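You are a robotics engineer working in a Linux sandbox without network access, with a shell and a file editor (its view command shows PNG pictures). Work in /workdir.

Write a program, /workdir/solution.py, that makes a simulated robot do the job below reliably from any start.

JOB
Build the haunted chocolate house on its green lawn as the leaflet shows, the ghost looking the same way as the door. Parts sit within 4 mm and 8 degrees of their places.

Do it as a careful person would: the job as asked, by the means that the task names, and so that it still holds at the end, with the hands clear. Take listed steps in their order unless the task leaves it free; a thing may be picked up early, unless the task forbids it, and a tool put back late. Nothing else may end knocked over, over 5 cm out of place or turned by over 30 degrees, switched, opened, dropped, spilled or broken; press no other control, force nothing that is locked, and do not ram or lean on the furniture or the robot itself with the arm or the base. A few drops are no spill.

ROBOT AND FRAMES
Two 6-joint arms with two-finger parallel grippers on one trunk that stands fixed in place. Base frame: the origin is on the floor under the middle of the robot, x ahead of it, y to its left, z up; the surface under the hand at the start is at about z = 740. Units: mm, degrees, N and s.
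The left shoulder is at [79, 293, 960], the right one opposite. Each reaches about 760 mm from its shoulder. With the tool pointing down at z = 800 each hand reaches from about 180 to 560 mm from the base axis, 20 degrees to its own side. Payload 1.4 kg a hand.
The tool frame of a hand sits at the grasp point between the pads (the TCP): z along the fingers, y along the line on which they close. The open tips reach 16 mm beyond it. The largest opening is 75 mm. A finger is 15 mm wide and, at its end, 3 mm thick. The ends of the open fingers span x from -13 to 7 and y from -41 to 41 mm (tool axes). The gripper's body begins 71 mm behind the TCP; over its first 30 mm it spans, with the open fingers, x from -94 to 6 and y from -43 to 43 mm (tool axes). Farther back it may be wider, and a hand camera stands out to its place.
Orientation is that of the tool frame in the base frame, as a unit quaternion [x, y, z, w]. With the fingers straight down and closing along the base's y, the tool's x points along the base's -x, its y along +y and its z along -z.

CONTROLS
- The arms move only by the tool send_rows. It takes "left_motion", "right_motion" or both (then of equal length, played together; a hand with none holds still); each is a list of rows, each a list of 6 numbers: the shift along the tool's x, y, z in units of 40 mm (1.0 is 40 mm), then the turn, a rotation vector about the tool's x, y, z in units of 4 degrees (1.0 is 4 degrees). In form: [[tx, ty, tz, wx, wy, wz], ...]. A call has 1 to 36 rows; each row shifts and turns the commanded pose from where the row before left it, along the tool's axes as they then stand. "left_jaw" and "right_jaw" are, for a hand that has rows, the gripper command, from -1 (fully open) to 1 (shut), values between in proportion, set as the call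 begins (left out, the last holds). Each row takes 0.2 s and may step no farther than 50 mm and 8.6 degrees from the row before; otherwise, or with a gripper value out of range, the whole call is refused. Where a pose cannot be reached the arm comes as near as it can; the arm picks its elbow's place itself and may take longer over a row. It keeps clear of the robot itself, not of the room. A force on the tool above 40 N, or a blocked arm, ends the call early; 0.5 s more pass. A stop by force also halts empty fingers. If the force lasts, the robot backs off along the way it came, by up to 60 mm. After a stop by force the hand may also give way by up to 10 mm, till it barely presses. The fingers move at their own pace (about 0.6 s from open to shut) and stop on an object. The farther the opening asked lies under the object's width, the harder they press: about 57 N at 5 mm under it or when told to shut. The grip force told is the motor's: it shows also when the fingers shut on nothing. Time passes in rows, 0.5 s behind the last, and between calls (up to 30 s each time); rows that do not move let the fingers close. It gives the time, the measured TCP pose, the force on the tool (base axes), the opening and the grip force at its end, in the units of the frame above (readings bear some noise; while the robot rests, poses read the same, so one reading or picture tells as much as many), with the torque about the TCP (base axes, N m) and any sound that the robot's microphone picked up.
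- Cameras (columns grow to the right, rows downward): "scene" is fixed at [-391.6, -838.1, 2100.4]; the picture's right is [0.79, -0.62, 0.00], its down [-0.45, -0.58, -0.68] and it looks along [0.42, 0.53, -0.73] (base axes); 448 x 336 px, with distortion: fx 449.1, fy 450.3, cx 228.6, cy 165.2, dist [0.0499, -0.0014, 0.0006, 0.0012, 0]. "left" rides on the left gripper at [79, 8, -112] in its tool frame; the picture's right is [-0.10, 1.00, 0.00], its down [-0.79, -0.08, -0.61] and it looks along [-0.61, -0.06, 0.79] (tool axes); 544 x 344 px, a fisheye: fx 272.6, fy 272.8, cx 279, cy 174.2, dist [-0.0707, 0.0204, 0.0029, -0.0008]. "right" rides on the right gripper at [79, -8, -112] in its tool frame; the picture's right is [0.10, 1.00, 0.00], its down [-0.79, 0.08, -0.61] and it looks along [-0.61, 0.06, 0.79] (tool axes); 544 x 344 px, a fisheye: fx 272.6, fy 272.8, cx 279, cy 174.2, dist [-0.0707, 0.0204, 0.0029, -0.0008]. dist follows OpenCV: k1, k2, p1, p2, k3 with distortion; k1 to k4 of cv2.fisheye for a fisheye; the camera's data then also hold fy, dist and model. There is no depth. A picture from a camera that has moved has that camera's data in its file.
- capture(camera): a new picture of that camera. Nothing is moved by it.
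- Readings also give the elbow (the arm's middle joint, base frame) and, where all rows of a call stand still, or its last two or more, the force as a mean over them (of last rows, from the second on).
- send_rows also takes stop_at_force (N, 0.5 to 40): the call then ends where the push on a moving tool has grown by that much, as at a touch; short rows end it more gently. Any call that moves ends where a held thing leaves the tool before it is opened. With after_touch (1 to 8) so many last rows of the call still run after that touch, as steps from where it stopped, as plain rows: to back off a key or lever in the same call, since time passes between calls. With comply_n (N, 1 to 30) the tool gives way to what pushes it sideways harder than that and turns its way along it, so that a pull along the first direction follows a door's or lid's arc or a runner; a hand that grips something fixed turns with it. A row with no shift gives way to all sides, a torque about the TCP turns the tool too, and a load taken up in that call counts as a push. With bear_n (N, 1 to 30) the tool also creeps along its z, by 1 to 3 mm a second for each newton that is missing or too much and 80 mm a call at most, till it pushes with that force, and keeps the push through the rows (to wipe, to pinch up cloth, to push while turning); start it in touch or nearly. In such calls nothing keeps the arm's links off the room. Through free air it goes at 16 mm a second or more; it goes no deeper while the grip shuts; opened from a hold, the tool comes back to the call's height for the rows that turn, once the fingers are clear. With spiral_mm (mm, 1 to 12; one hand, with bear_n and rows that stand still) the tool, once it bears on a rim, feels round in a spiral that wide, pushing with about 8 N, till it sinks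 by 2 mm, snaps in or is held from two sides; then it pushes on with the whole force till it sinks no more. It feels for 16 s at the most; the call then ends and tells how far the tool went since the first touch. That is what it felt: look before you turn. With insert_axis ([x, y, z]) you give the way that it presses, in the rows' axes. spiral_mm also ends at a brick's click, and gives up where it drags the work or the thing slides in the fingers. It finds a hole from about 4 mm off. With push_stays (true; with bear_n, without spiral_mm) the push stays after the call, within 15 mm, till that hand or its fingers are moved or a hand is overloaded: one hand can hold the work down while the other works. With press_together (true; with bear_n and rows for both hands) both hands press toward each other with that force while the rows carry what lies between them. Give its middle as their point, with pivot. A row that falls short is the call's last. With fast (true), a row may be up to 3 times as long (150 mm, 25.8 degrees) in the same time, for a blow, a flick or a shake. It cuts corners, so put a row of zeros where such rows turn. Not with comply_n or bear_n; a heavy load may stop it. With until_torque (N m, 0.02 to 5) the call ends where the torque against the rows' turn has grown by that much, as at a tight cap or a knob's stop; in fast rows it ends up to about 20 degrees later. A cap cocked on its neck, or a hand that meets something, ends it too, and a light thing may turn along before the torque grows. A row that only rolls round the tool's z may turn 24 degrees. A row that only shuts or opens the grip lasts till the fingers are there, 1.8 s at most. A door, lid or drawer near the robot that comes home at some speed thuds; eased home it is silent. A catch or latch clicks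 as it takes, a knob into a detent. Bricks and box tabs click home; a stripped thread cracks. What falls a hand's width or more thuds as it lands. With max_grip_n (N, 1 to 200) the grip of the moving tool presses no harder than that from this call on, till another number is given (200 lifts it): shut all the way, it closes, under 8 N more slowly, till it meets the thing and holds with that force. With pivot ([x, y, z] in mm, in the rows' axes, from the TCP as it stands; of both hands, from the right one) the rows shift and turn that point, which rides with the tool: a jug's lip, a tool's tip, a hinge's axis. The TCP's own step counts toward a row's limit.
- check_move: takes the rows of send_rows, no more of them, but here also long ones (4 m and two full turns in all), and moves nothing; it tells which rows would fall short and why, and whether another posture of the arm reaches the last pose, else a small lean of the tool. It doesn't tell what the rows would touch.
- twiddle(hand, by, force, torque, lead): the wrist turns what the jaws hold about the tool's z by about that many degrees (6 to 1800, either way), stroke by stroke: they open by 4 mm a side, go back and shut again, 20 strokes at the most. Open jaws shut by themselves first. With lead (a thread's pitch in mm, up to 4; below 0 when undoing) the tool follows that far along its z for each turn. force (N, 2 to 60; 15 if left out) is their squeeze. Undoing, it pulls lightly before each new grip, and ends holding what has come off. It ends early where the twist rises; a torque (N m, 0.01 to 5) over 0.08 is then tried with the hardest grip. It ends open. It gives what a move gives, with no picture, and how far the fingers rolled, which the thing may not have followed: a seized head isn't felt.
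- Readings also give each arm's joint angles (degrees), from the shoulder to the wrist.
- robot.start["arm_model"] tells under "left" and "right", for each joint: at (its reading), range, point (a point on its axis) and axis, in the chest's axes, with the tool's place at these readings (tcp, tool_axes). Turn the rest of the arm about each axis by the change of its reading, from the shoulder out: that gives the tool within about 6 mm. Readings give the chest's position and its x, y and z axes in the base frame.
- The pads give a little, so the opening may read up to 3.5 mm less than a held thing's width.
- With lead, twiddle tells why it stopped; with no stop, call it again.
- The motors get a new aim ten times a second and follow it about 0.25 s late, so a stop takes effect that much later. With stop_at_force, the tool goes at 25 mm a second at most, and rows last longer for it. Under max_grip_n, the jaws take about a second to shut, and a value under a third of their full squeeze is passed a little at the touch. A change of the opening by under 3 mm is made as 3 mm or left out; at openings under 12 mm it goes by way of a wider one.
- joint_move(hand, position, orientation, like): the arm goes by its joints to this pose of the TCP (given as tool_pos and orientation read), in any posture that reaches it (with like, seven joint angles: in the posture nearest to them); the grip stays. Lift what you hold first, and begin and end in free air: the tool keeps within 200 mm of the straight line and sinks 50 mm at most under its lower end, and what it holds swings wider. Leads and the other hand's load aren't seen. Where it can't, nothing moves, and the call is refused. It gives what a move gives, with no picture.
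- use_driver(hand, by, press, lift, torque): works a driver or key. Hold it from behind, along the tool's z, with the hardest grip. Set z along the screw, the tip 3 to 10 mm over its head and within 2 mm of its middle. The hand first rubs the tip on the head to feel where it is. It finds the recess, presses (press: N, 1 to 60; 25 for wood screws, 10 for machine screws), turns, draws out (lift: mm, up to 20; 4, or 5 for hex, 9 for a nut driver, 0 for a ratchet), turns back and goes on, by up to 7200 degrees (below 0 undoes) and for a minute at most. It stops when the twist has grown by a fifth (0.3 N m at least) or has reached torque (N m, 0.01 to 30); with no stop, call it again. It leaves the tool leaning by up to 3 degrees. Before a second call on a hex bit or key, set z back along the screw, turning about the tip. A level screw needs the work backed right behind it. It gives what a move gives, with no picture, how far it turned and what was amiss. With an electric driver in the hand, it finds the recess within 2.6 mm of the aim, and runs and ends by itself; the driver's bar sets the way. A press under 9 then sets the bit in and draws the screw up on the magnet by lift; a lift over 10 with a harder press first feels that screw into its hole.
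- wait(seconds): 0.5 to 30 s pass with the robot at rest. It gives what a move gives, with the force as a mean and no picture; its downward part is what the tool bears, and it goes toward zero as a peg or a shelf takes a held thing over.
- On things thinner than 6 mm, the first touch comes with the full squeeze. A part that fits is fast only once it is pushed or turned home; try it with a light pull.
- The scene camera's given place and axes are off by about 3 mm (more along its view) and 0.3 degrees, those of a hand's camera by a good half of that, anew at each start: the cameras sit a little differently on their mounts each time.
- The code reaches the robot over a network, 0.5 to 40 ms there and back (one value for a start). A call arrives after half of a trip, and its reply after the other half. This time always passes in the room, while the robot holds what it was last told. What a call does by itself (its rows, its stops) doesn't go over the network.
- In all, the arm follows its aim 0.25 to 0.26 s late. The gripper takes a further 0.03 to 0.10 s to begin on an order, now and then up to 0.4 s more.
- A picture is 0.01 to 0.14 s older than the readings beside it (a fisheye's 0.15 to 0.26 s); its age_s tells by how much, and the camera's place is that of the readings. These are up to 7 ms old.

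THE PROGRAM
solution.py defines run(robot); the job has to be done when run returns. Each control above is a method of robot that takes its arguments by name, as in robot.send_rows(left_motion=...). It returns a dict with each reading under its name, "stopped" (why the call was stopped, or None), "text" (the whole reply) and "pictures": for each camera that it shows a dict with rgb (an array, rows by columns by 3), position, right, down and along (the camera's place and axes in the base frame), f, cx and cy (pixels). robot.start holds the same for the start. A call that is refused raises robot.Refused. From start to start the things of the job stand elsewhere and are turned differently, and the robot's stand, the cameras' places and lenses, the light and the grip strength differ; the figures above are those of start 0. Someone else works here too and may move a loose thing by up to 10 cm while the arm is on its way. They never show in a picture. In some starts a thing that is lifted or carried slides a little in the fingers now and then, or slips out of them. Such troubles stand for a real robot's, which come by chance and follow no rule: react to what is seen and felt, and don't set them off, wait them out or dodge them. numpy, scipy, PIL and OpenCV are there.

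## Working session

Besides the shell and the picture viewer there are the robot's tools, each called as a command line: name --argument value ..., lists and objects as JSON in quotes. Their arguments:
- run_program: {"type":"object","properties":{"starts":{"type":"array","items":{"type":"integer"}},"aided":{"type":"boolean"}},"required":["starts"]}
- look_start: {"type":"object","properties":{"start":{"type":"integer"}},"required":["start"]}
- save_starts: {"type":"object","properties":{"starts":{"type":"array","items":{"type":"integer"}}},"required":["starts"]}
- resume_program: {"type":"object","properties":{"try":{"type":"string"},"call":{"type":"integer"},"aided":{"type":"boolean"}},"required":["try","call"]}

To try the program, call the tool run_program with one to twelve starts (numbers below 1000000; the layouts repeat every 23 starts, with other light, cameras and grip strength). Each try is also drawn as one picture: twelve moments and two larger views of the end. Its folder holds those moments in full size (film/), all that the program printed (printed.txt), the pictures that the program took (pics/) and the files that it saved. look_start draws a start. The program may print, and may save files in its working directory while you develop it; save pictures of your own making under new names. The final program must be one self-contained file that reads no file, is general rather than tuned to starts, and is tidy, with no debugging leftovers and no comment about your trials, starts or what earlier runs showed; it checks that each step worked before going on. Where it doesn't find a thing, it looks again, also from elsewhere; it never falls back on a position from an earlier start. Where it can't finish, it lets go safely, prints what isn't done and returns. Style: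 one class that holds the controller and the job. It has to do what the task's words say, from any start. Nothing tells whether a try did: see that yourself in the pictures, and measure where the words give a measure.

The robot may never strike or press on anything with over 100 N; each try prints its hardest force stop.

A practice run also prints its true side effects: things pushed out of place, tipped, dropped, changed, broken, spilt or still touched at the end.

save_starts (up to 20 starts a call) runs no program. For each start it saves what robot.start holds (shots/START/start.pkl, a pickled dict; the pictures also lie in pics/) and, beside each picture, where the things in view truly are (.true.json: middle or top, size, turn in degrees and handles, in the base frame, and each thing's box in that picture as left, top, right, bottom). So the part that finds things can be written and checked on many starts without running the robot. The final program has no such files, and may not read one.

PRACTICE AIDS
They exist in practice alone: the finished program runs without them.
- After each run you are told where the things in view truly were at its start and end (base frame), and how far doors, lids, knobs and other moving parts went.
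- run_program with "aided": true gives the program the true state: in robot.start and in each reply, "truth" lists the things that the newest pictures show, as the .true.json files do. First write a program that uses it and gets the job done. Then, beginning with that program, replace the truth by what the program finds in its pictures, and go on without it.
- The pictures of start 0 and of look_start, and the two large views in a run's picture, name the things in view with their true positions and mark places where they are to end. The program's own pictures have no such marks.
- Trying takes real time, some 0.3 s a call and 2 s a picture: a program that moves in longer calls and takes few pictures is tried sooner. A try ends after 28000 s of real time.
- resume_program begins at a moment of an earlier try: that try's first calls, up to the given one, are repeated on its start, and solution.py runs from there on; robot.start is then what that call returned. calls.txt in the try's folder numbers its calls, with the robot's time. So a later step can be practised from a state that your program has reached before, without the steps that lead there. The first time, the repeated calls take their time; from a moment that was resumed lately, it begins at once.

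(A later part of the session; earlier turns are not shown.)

View /workdir/v/m.png

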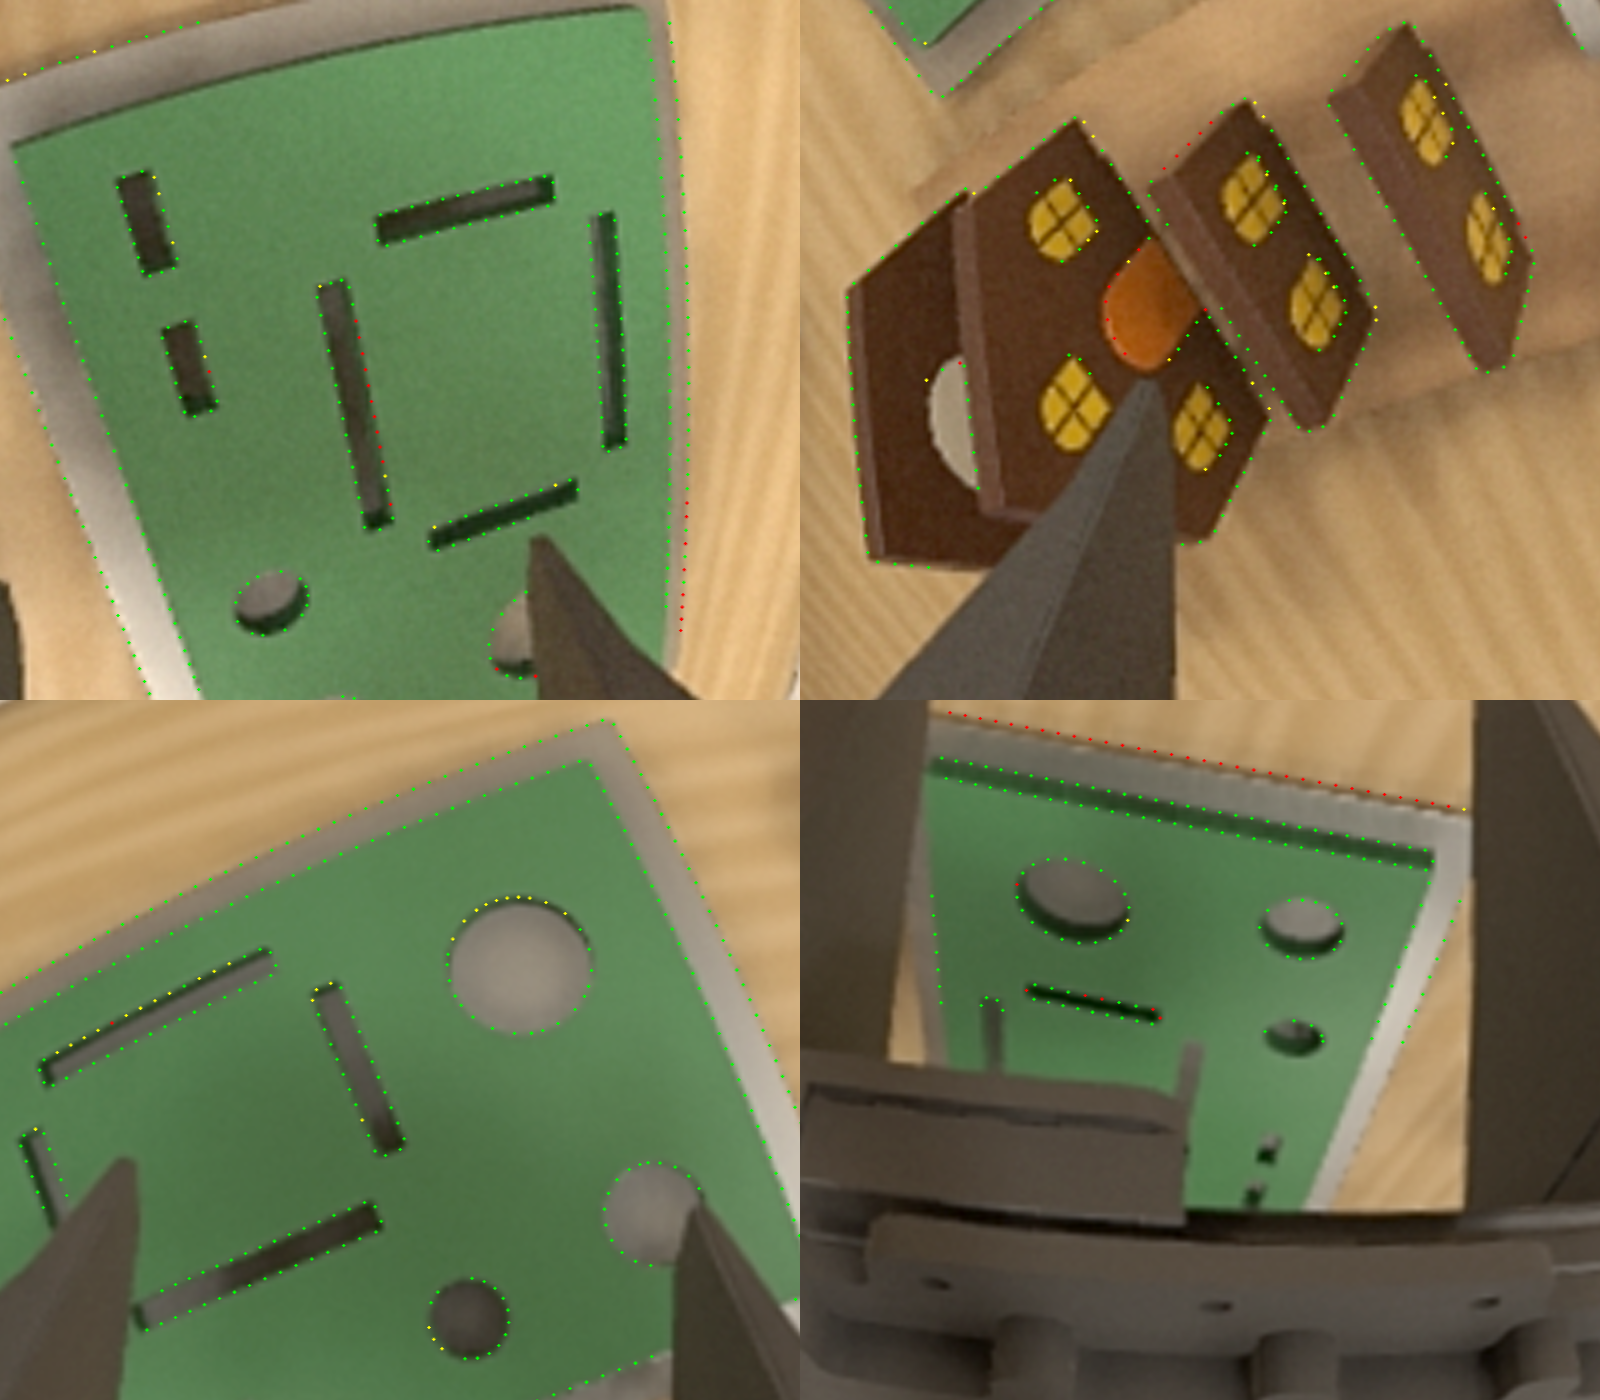

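```bash
cd /workdir && python - <<'E'
s=open('src/p1.py').read()
s=s.replace("""    'grey': ((-0.75, -0.16, 0.21), (0.35, -0.21, 0.34), (0.18, 0.05, 0.05)),
    'stone': ((-1.55, 0.06, -0.06), (-0.05, -0.19, 0.32), (0.25, 0.04, 0.06)),
""","""    'grey': ((-1.40, 0.05, -0.04), (-0.10, -0.21, 0.33), (0.36, 0.045, 0.055)),
""").replace("'stone'","'grey'")
s=s.replace("bodies=len(bodies), corners","bodies=len(bodies), pieces=pieces, corners")
open('src/p1.py','w').write(s)
s=open('src/p2.py').read()
s=s.replace("""            parts.append((np.full(len(points), thing.number), points, pixels, normals,
                          thing.shape.colours[piece], length(apply(pose, points))))
        owner, points, pixels, normals, inner, depth = map(np.concatenate, zip(*parts))
""","""            wall = ((pixels - to_pixels(view.lens, apply(pose, points - [0, 0, 10]))) * normals).sum(1)
            parts.append((np.full(len(points), thing.number), points, pixels, normals, piece, wall,
                          thing.shape.colours[piece], length(apply(pose, points))))
        owner, points, pixels, normals, piece, wall, inner, depth = map(np.concatenate, zip(*parts))
""")
s=s.replace("""        line = Record(owner=owner, points""","""        framed &= (inner != COLOUR['hole']) | (wall < 0.3) | (wall > 2.5)  # a sliver of a hole's wall blurs its rim
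        line = Record(owner=owner, piece=piece, points""")
s=s.replace("self.add_frame(None, np.eye(4), spread(2, 2, 2, 0.2, 0.2, 0.2))","self.add_frame(None, np.eye(4), spread(5, 5, 3, 0.3, 0.3, 0.3))")
open('src/p2.py','w').write(s)
E
cat > geofit.py <<'E'
exec(open('vt.py').read().split("if __name__")[0])
import scipy.sparse as sp, scipy.sparse.linalg as spl
OBS=[]
def track(run,st):
    L=pickle.load(open(run,'rb'))
    b=Builder(Record(start=pickle.load(open(f'shots/{st}/start.pkl','rb'))));seed(b,truth(st))
    last={t['name']:t for t in truth(st) if t['name'] in NAMES};inst={t.number:0 for t in b.things};ims={}
    for i,l in enumerate(L):
        if l['cam']=='scene': continue
        arm=b.arms[l['cam']];arm.gap=l['read'][l['cam']+'_finger_gap']
        for t in l['truth'] or []:
            k=NAMES.get(t['name'])
            if k:
                th=[x for x in b.things if x.kind==k][0];o=last.get(t['name'])
                if o is None or o['centre']!=t['centre'] or o['yaw']!=t['yaw'] or t['foot_top_z'][0]>741:
                    up=t['foot_top_z'][0]>741 or t['tilt']>0
                    b.reset(th,None,tpose(t),spread(3,3,2,4,4,3) if up else spread(1.5,1.5,.2,.1,.1,1));inst[th.number]+=1;last[t['name']]=t
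            else:
                if b.block.pose is None: continue
                c=[x for x in b.things if x.kind==t['name']];P=tpose(t)
                th=min(c,key=lambda x:length(b.place(x)[:2,3]-P[:2,3]))
                if t['foot_top_z'][0]>749 or t['tilt']>1 or th.parent is None:
                    if t['foot_top_z'][0]<749 and t['tilt']==0: b.reset(th,None,P,spread(1.5,1.5,.3,.5,.5,1))
                    else: b.reset(th,None,P,spread(3,3,2,4,4,3))
                    inst[th.number]+=1
        v=b.make_view(arm,l['pic']);o=absorb(b,v);ims[i]=v
        for line,m,q,left in getattr(v,'fits',[]):
            for th,own,pose,_ in b.members(v,line):
                if th.support>.45 and th.shown>12:
                    k=own&(q>.15)
                    R=pixel_rates(v.lens,pose,line.points[k]);g=(R*line.normals[k,:,None]).sum(1)
                    OBS.append((th.kind,(run,i,th.number),line.points[k],line.piece[k],g,left[k],q[k],pose))
        v.odds=None
    return ims
V={}
for r in ('006','007','008'): V[r]=track(f'runs/{r}_start19/log.pkl',19)
pickle.dump(OBS,open('obs.pkl','wb'))
cv2.imwrite('v/m.png',mont([draw(V[r][i],2,i)[:450,200:900] for r,i in (('007',14),('007',16),('007',20),('007',23),('007',28),('007',43),('007',62),('007',34),('008',5))],3))
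E
cat > geofit2.py <<'E'
exec(open('vt.py').read().split("if __name__")[0])
OBS=pickle.load(open('obs.pkl','rb'))
for kind in (sys.argv[1:] or MODELS):
    obs=[o for o in OBS if o[0]==kind]
    if not obs: continue
    M=MODELS[kind];params=[];D=[]
    for pi,(c,col) in enumerate(M.pieces):
        c=np.asarray(c);mid=(c.min(0)+c.max(0))/2;d=[]
        r=length(c[:,:2]-mid[:2])
        rnd=len(c)%20==0 and all(np.ptp(r[k:k+20])<1e-6 for k in range(0,len(c),20)) and len(np.unique(np.round(c[:,1],3)))>4
        if rnd:
            if kind=='lawn':
                for ax in (0,1): e=np.zeros(c.shape);e[:,ax]=1;d.append((f'{pi} c{"xy"[ax]}',mid[ax],e))
                e=np.zeros(c.shape);e[:,:2]=unit(c[:,:2]-mid[:2]);d.append((f'{pi} r',r[0]/1.008,e))
            else:
              for k in range(0,len(c),20):
                e=np.zeros(c.shape);e[k:k+20,:2]=unit(c[k:k+20,:2]-mid[:2]);d.append((f'{pi} r@{c[k,2]:.0f}',r[k]/1.008,e))
                e=np.zeros(c.shape);e[k:k+20,2]=1;d.append((f'{pi} z',c[k,2],e))
        else:
            for ax in range(3):
                if kind=='lawn' and ax==2 and pi>=2: continue
                sym=kind!='lawn' and ax<2 and not(kind=='door gable' and ax==1 and pi>1) or (kind=='lawn' and pi<3 and ax<2)
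                m0=mid[ax] if sym else 0
                vals=np.round(abs(c[:,ax]-m0) if sym else c[:,ax],2)
                if sym and m0!=0: e=np.zeros(c.shape);e[:,ax]=1;d.append((f'{pi} c{"xyz"[ax]}',m0,e))
                for u in np.unique(vals):
                    e=np.zeros(c.shape);e[vals==u,ax]=np.sign(c[vals==u,ax]-m0) if sym else 1
                    d.append((f'{pi} {"xyz"[ax]}',u,e))
        D.append((len(params),d));params+=d
    n=len(params);rows=[]
    for _,key,pts,piece,g,left,q,pose in obs:
        A=np.zeros((len(pts),n))
        for j,(p,pi) in enumerate(zip(pts,piece)):
            E=M.edges[M.owners==pi];dist=length(E[:,0]-p)+length(E[:,1]-p)-length(E[:,1]-E[:,0]);e=E[dist.argmin()]
            c=np.asarray(M.pieces[pi][0]);ia,ib=(length(c-x).argmin() for x in e);t=length(p-e[0])/length(e[1]-e[0])
            for k,(_,_,dd) in enumerate(D[pi][1]): A[j,D[pi][0]+k]=g[j,:3]@(dd[ia]*(1-t)+dd[ib]*t)
        rows.append((A,g,left,q))
    x=np.zeros(n);res=[r[2].copy() for r in rows];N=np.diag(1/np.square([.7,.7,.5,.3,.3,.3]))
    for it in range(6):
        H=np.eye(n)/1.5**2;h=np.zeros(n);back=[]
        for (A,g,left,q),r in zip(rows,res):
            w=q/(1+(r/(1.5 if it<2 else .7))**2)**2/.5**2*min(1,60/max(1,len(q)))
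            S=np.linalg.inv((g.T*w)@g+N);B=(A.T*w)@g
            H+=(A.T*w)@A-B@S@B.T;h+=(A.T*w)@left-B@S@((g.T*w)@left);back.append(S@(g.T*w))
        x=np.linalg.solve(H,h);res=[(left-A@x)-g@(K@(left-A@x)) for (A,g,left,q),K in zip(rows,back)]
    sd=np.sqrt(np.diag(np.linalg.inv(H)))
    print('==',kind,len(obs),'med res %.2f -> %.2f'%(np.median(abs(np.concatenate([r[2] for r in rows]))),np.median(abs(np.concatenate(res)))))
    print('; '.join('%s %.1f>%.2f(%.1f)'%(nm,v,v+dx,s) for (nm,v,_),dx,s in zip(params,x,sd) if s<.8))
E
export OMP_NUM_THREADS=1 OPENBLAS_NUM_THREADS=1; python geofit.py && python geofit2.py
```

```text
Traceback (most recent call last):
  File "/workdir/geofit.py", line 36, in <module>
    for r in ('006','007','008'): V[r]=track(f'runs/{r}_start19/log.pkl',19)
                                       ~~~~~^^^^^^^^^^^^^^^^^^^^^^^^^^^^^^^^
  File "/workdir/geofit.py", line 21, in track
    th=min(c,key=lambda x:length(b.place(x)[:2,3]-P[:2,3]))
ValueError: min() iterable argument is empty
```

View /workdir/v/m.png

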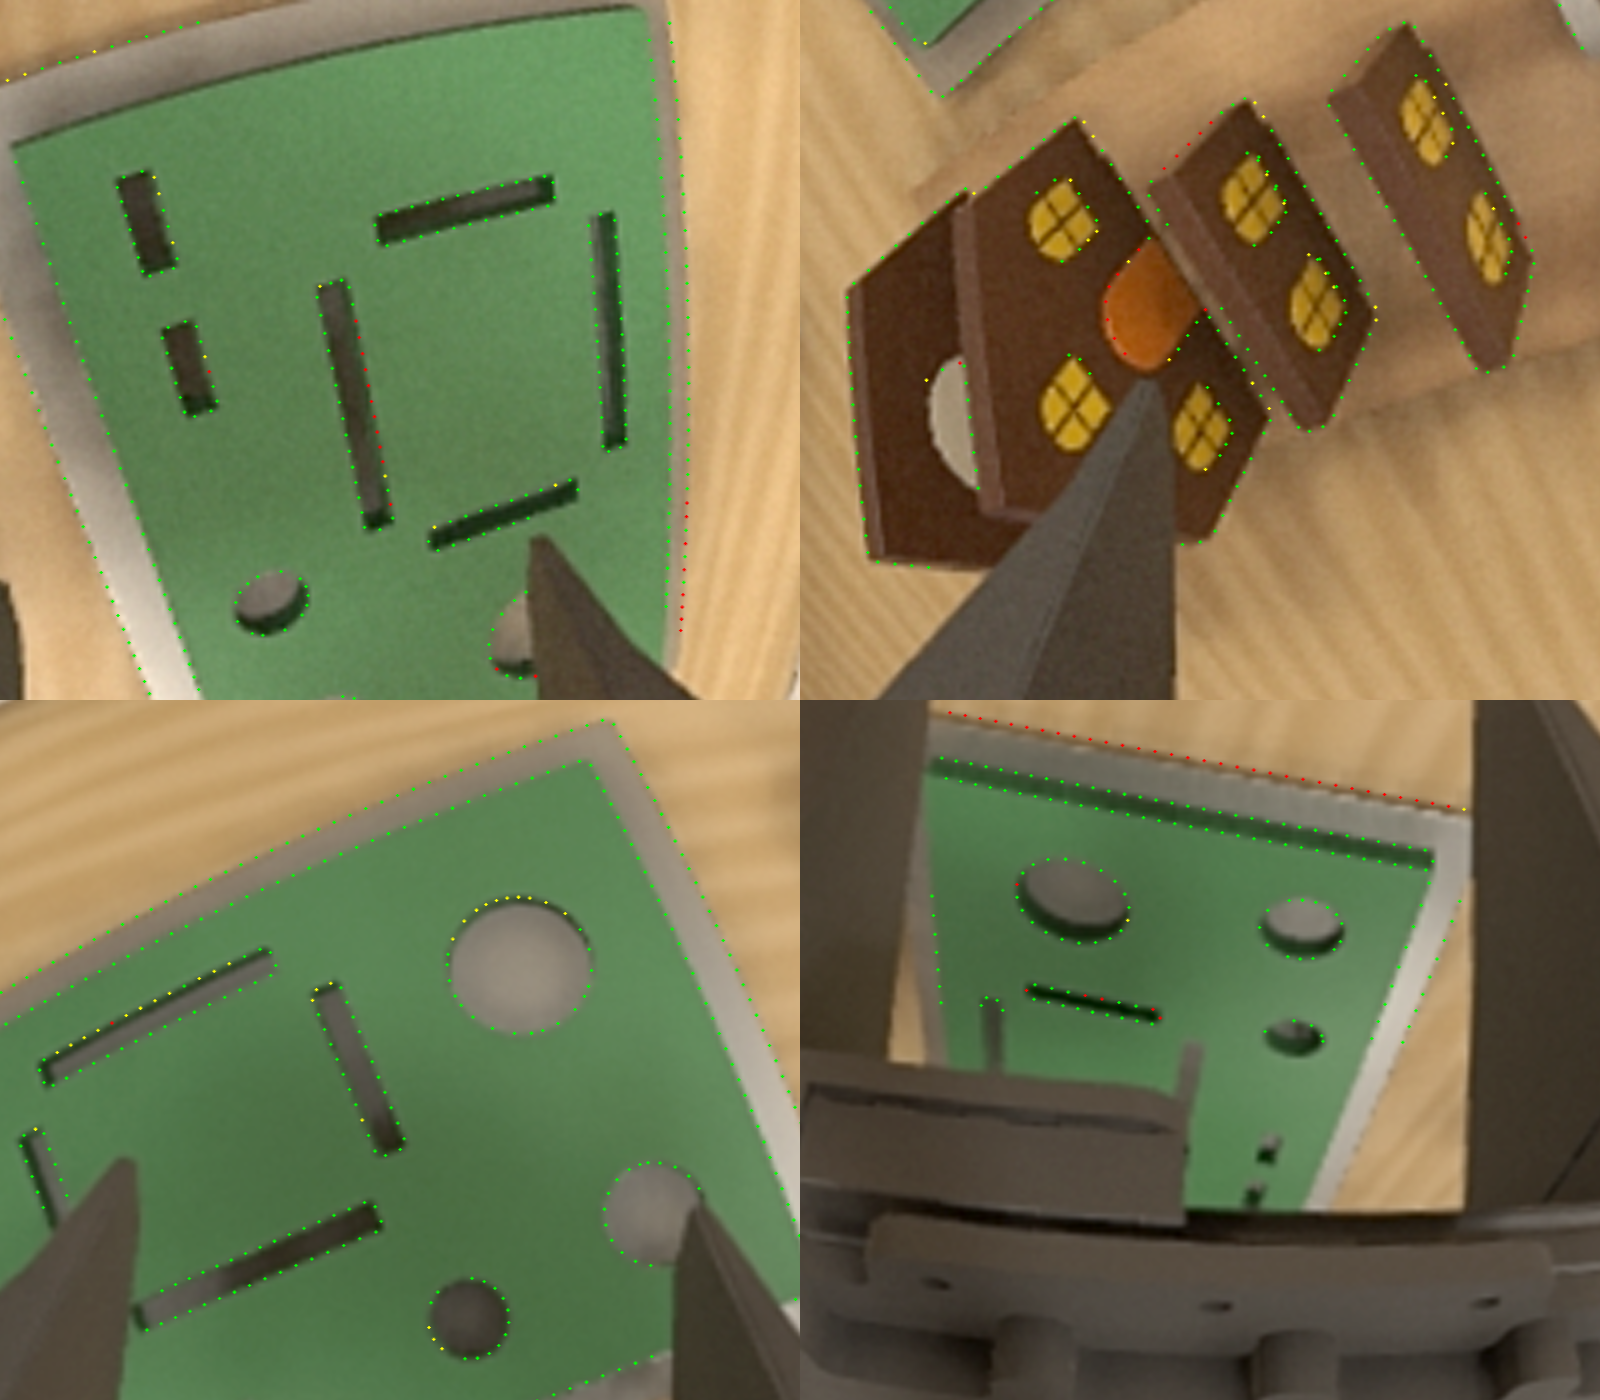

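```bash
cd /workdir && sed -i "s/                th=min(c,key/                if not c: print('name',t['name']);continue\n                th=min(c,key/" geofit.py && export OMP_NUM_THREADS=1 OPENBLAS_NUM_THREADS=1; python geofit.py | sort | uniq -c && python geofit2.py
```

```text
      1 name cake tin
== lawn 114 med res 0.20 -> 0.12
0 x 140.0>139.87(0.1); 0 y 100.0>99.68(0.1); 0 z 0.0>0.22(0.2); 0 z 6.0>5.70(0.1); 1 x 125.0>124.77(0.1); 1 y 85.0>85.01(0.1); 1 z 6.0>5.98(0.2); 2 x 125.0>125.22(0.1); 2 y 85.0>85.13(0.0); 3 x -65.5>-65.49(0.3); 3 x 15.5>15.25(0.3); 3 y 58.5>58.75(0.1); 3 y 67.5>67.60(0.1); 4 x -65.5>-65.52(0.3); 4 x 15.5>15.41(0.1); 4 y -23.5>-23.46(0.1); 4 y -14.5>-14.53(0.1); 5 x -80.5>-80.50(0.1); 5 x -71.5>-71.65(0.1); 5 y -4.5>-4.31(0.2); 5 y 48.5>48.49(0.3); 6 x 21.5>21.50(0.1); 6 x 30.5>30.36(0.1); 6 y -4.5>-4.38(0.1); 6 y 48.5>48.48(0.3); 7 x -109.5>-109.79(0.2); 7 x -82.5>-82.65(0.2); 7 y -64.5>-64.50(0.1); 7 y -55.5>-55.60(0.1); 8 x -67.5>-67.47(0.2); 8 x -40.5>-40.49(0.2); 8 y -64.5>-64.53(0.1); 8 y -55.5>-55.61(0.1); 9 cx 88.0>88.20(0.1); 9 cy -48.0>-48.02(0.1); 9 r 14.5>14.55(0.1); 10 cx 28.0>28.10(0.1); 10 cy -56.0>-56.02(0.1); 10 r 11.5>11.53(0.1); 11 cx 80.0>80.04(0.1); 11 cy 32.0>32.02(0.1); 11 r 20.5>20.53(0.0)
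== leaflet 117 med res 0.23 -> 0.11
0 x 210.0>209.71(0.2); 0 y 94.0>87.62(0.8); 0 y 96.5>96.09(0.2); 0 z 0.0>-0.15(0.2); 0 z 265.0>264.43(0.2)
== side wall 96 med res 0.34 -> 0.23
0 x 36.0>35.80(0.0); 0 y 4.0>3.98(0.0); 0 z 10.0>9.11(0.2); 0 z 64.0>64.17(0.1); 1 x 26.0>25.78(0.3); 1 y 4.0>3.96(0.1); 1 z 0.0>-0.05(0.2); 1 z 10.0>9.20(0.4); 2 cx -16.0>-16.28(0.2); 2 x 8.3>8.79(0.5); 2 x 9.0>9.13(0.2); 2 y 4.4>5.11(0.1); 2 z 25.0>25.56(0.3); 3 cx 16.0>16.07(0.1); 3 x 8.3>8.71(0.5); 3 x 9.0>9.28(0.1); 3 y 4.4>4.88(0.1); 3 z 25.0>25.17(0.2)
== moon gable 63 med res 0.27 -> 0.16
0 x 55.0>54.73(0.1); 0 y 4.0>4.20(0.1); 0 z 10.0>10.15(0.2); 0 z 68.0>68.03(0.1); 0 z 118.0>117.81(0.1); 1 x 40.0>39.81(0.3); 1 y 4.0>3.68(0.3); 1 z 0.0>-0.05(0.2); 2 x 16.2>15.99(0.7); 2 x 19.0>19.06(0.4); 2 x 20.0>19.48(0.3); 2 y 4.6>4.41(0.1); 2 z 47.0>44.99(0.7)
== door gable 61 med res 0.40 -> 0.21
0 x 55.0>54.94(0.1); 0 y 4.0>3.91(0.0); 0 z 10.0>9.23(0.2); 0 z 68.0>68.18(0.1); 0 z 118.0>118.02(0.1); 1 x 40.0>40.02(0.4); 1 y 4.0>3.64(0.2); 1 z 0.0>-0.05(0.3); 2 cx -35.5>-35.19(0.2); 2 x 8.3>9.27(0.5); 2 x 9.0>9.68(0.2); 2 y -4.4>-4.85(0.2); 2 y 4.4>4.33(0.8); 2 z 31.0>30.42(0.3); 3 cx 35.5>35.35(0.1); 3 x 8.3>8.83(0.4); 3 x 9.0>9.22(0.1); 3 y -4.4>-5.13(0.2); 3 y 4.4>5.20(0.4); 3 z 31.0>30.89(0.2); 3 z 55.3>55.16(0.6); 4 x 8.3>8.84(0.4); 4 x 9.0>9.19(0.1); 4 y -4.4>-4.79(0.2); 4 y 4.4>4.53(0.4); 4 z 69.0>68.84(0.2); 4 z 89.4>90.00(0.8); 5 x 12.5>13.02(0.6); 5 x 13.5>14.26(0.1); 5 y -7.0>-6.34(0.1); 5 y -4.0>-3.39(0.1); 5 z 10.5>11.30(0.3); 5 z 52.0>50.96(0.7)
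== tombstone 67 med res 0.27 -> 0.18
0 x 5.7>5.22(0.7); 0 x 10.6>10.53(0.5); 0 x 13.9>13.88(0.3); 0 x 15.0>14.56(0.1); 0 y 4.0>3.97(0.0); 0 z 10.0>9.61(0.2); 0 z 34.7>35.04(0.6); 0 z 39.6>39.85(0.6); 0 z 42.9>43.55(0.4); 0 z 44.0>44.31(0.3); 1 x 13.0>12.85(0.3); 1 y 4.0>3.96(0.1); 1 z 0.0>0.03(0.4)
== roof 76 med res 0.24 -> 0.13
0 cx -34.0>-33.79(0.1); 0 x 34.0>33.90(0.1); 0 y 56.0>55.82(0.1); 0 z 3.7>3.66(0.3); 0 z 58.7>58.62(0.4); 0 z 65.5>65.55(0.1); 1 cx 34.0>34.29(0.1); 1 x 30.6>31.61(0.2); 1 x 34.0>34.34(0.1); 1 y 56.0>55.97(0.1); 1 z 0.0>0.20(0.2); 1 z 3.7>3.33(0.2); 1 z 58.7>59.07(0.3); 1 z 65.5>65.49(0.1); 2 x 9.0>9.41(0.1); 2 y 9.0>9.70(0.1); 2 z 58.7>59.32(0.2); 2 z 92.0>91.70(0.1)
== tower 41 med res 0.29 -> 0.14
0 r@0 20.0>19.63(0.1); 0 z 0.0>0.65(0.2); 0 r@118 20.0>19.84(0.1); 0 z 118.0>118.29(0.1)
== spire 36 med res 0.29 -> 0.13
0 r@9 23.0>22.65(0.1); 0 z 9.0>9.00(0.2); 0 r@19 23.0>22.71(0.1); 0 z 19.0>18.67(0.3); 0 r@65 0.5>1.76(0.1); 0 z 65.0>64.07(0.3); 1 r@0 13.5>13.08(0.4); 1 z 0.0>0.45(0.3); 1 r@9 13.5>13.55(0.7)
== ghost 43 med res 0.51 -> 0.27
0 r@10 17.0>16.52(0.1); 0 z 10.0>9.03(0.5); 0 r@20 14.5>15.13(0.4); 1 r@20 14.5>14.84(0.2); 1 r@42 13.0>13.46(0.2); 1 r@48 12.0>12.44(0.3); 1 z 48.1>48.79(0.8); 1 r@53 9.2>10.03(0.5); 1 z 53.3>53.01(0.7); 1 z 56.8>57.72(0.6); 1 z 58.0>57.79(0.8); 2 r@0 14.0>13.98(0.2); 2 z 0.0>0.66(0.4); 2 r@10 14.0>13.37(0.7)
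== pumpkin 34 med res 0.41 -> 0.24
0 r@19 18.8>18.27(0.2); 0 z 19.1>18.20(0.5); 0 r@25 20.0>19.59(0.1); 0 z 25.0>24.70(0.5); 0 r@31 18.8>18.06(0.2); 0 z 30.9>32.34(0.4); 0 r@36 15.3>15.95(0.5); 0 z 36.1>35.96(0.6); 0 z 40.0>39.77(0.4); 1 r@0 11.0>10.88(0.2); 1 z 0.0>1.37(0.4); 1 r@10 11.0>10.67(0.5); 2 x 0.0>0.31(0.7); 2 x 1.9>1.86(0.5); 2 x 2.6>2.72(0.2); 2 y 0.0>0.47(0.8); 2 y 1.9>1.75(0.5); 2 y 2.6>2.94(0.6); 2 z 39.0>38.32(0.6); 2 z 46.0>46.70(0.4)
```

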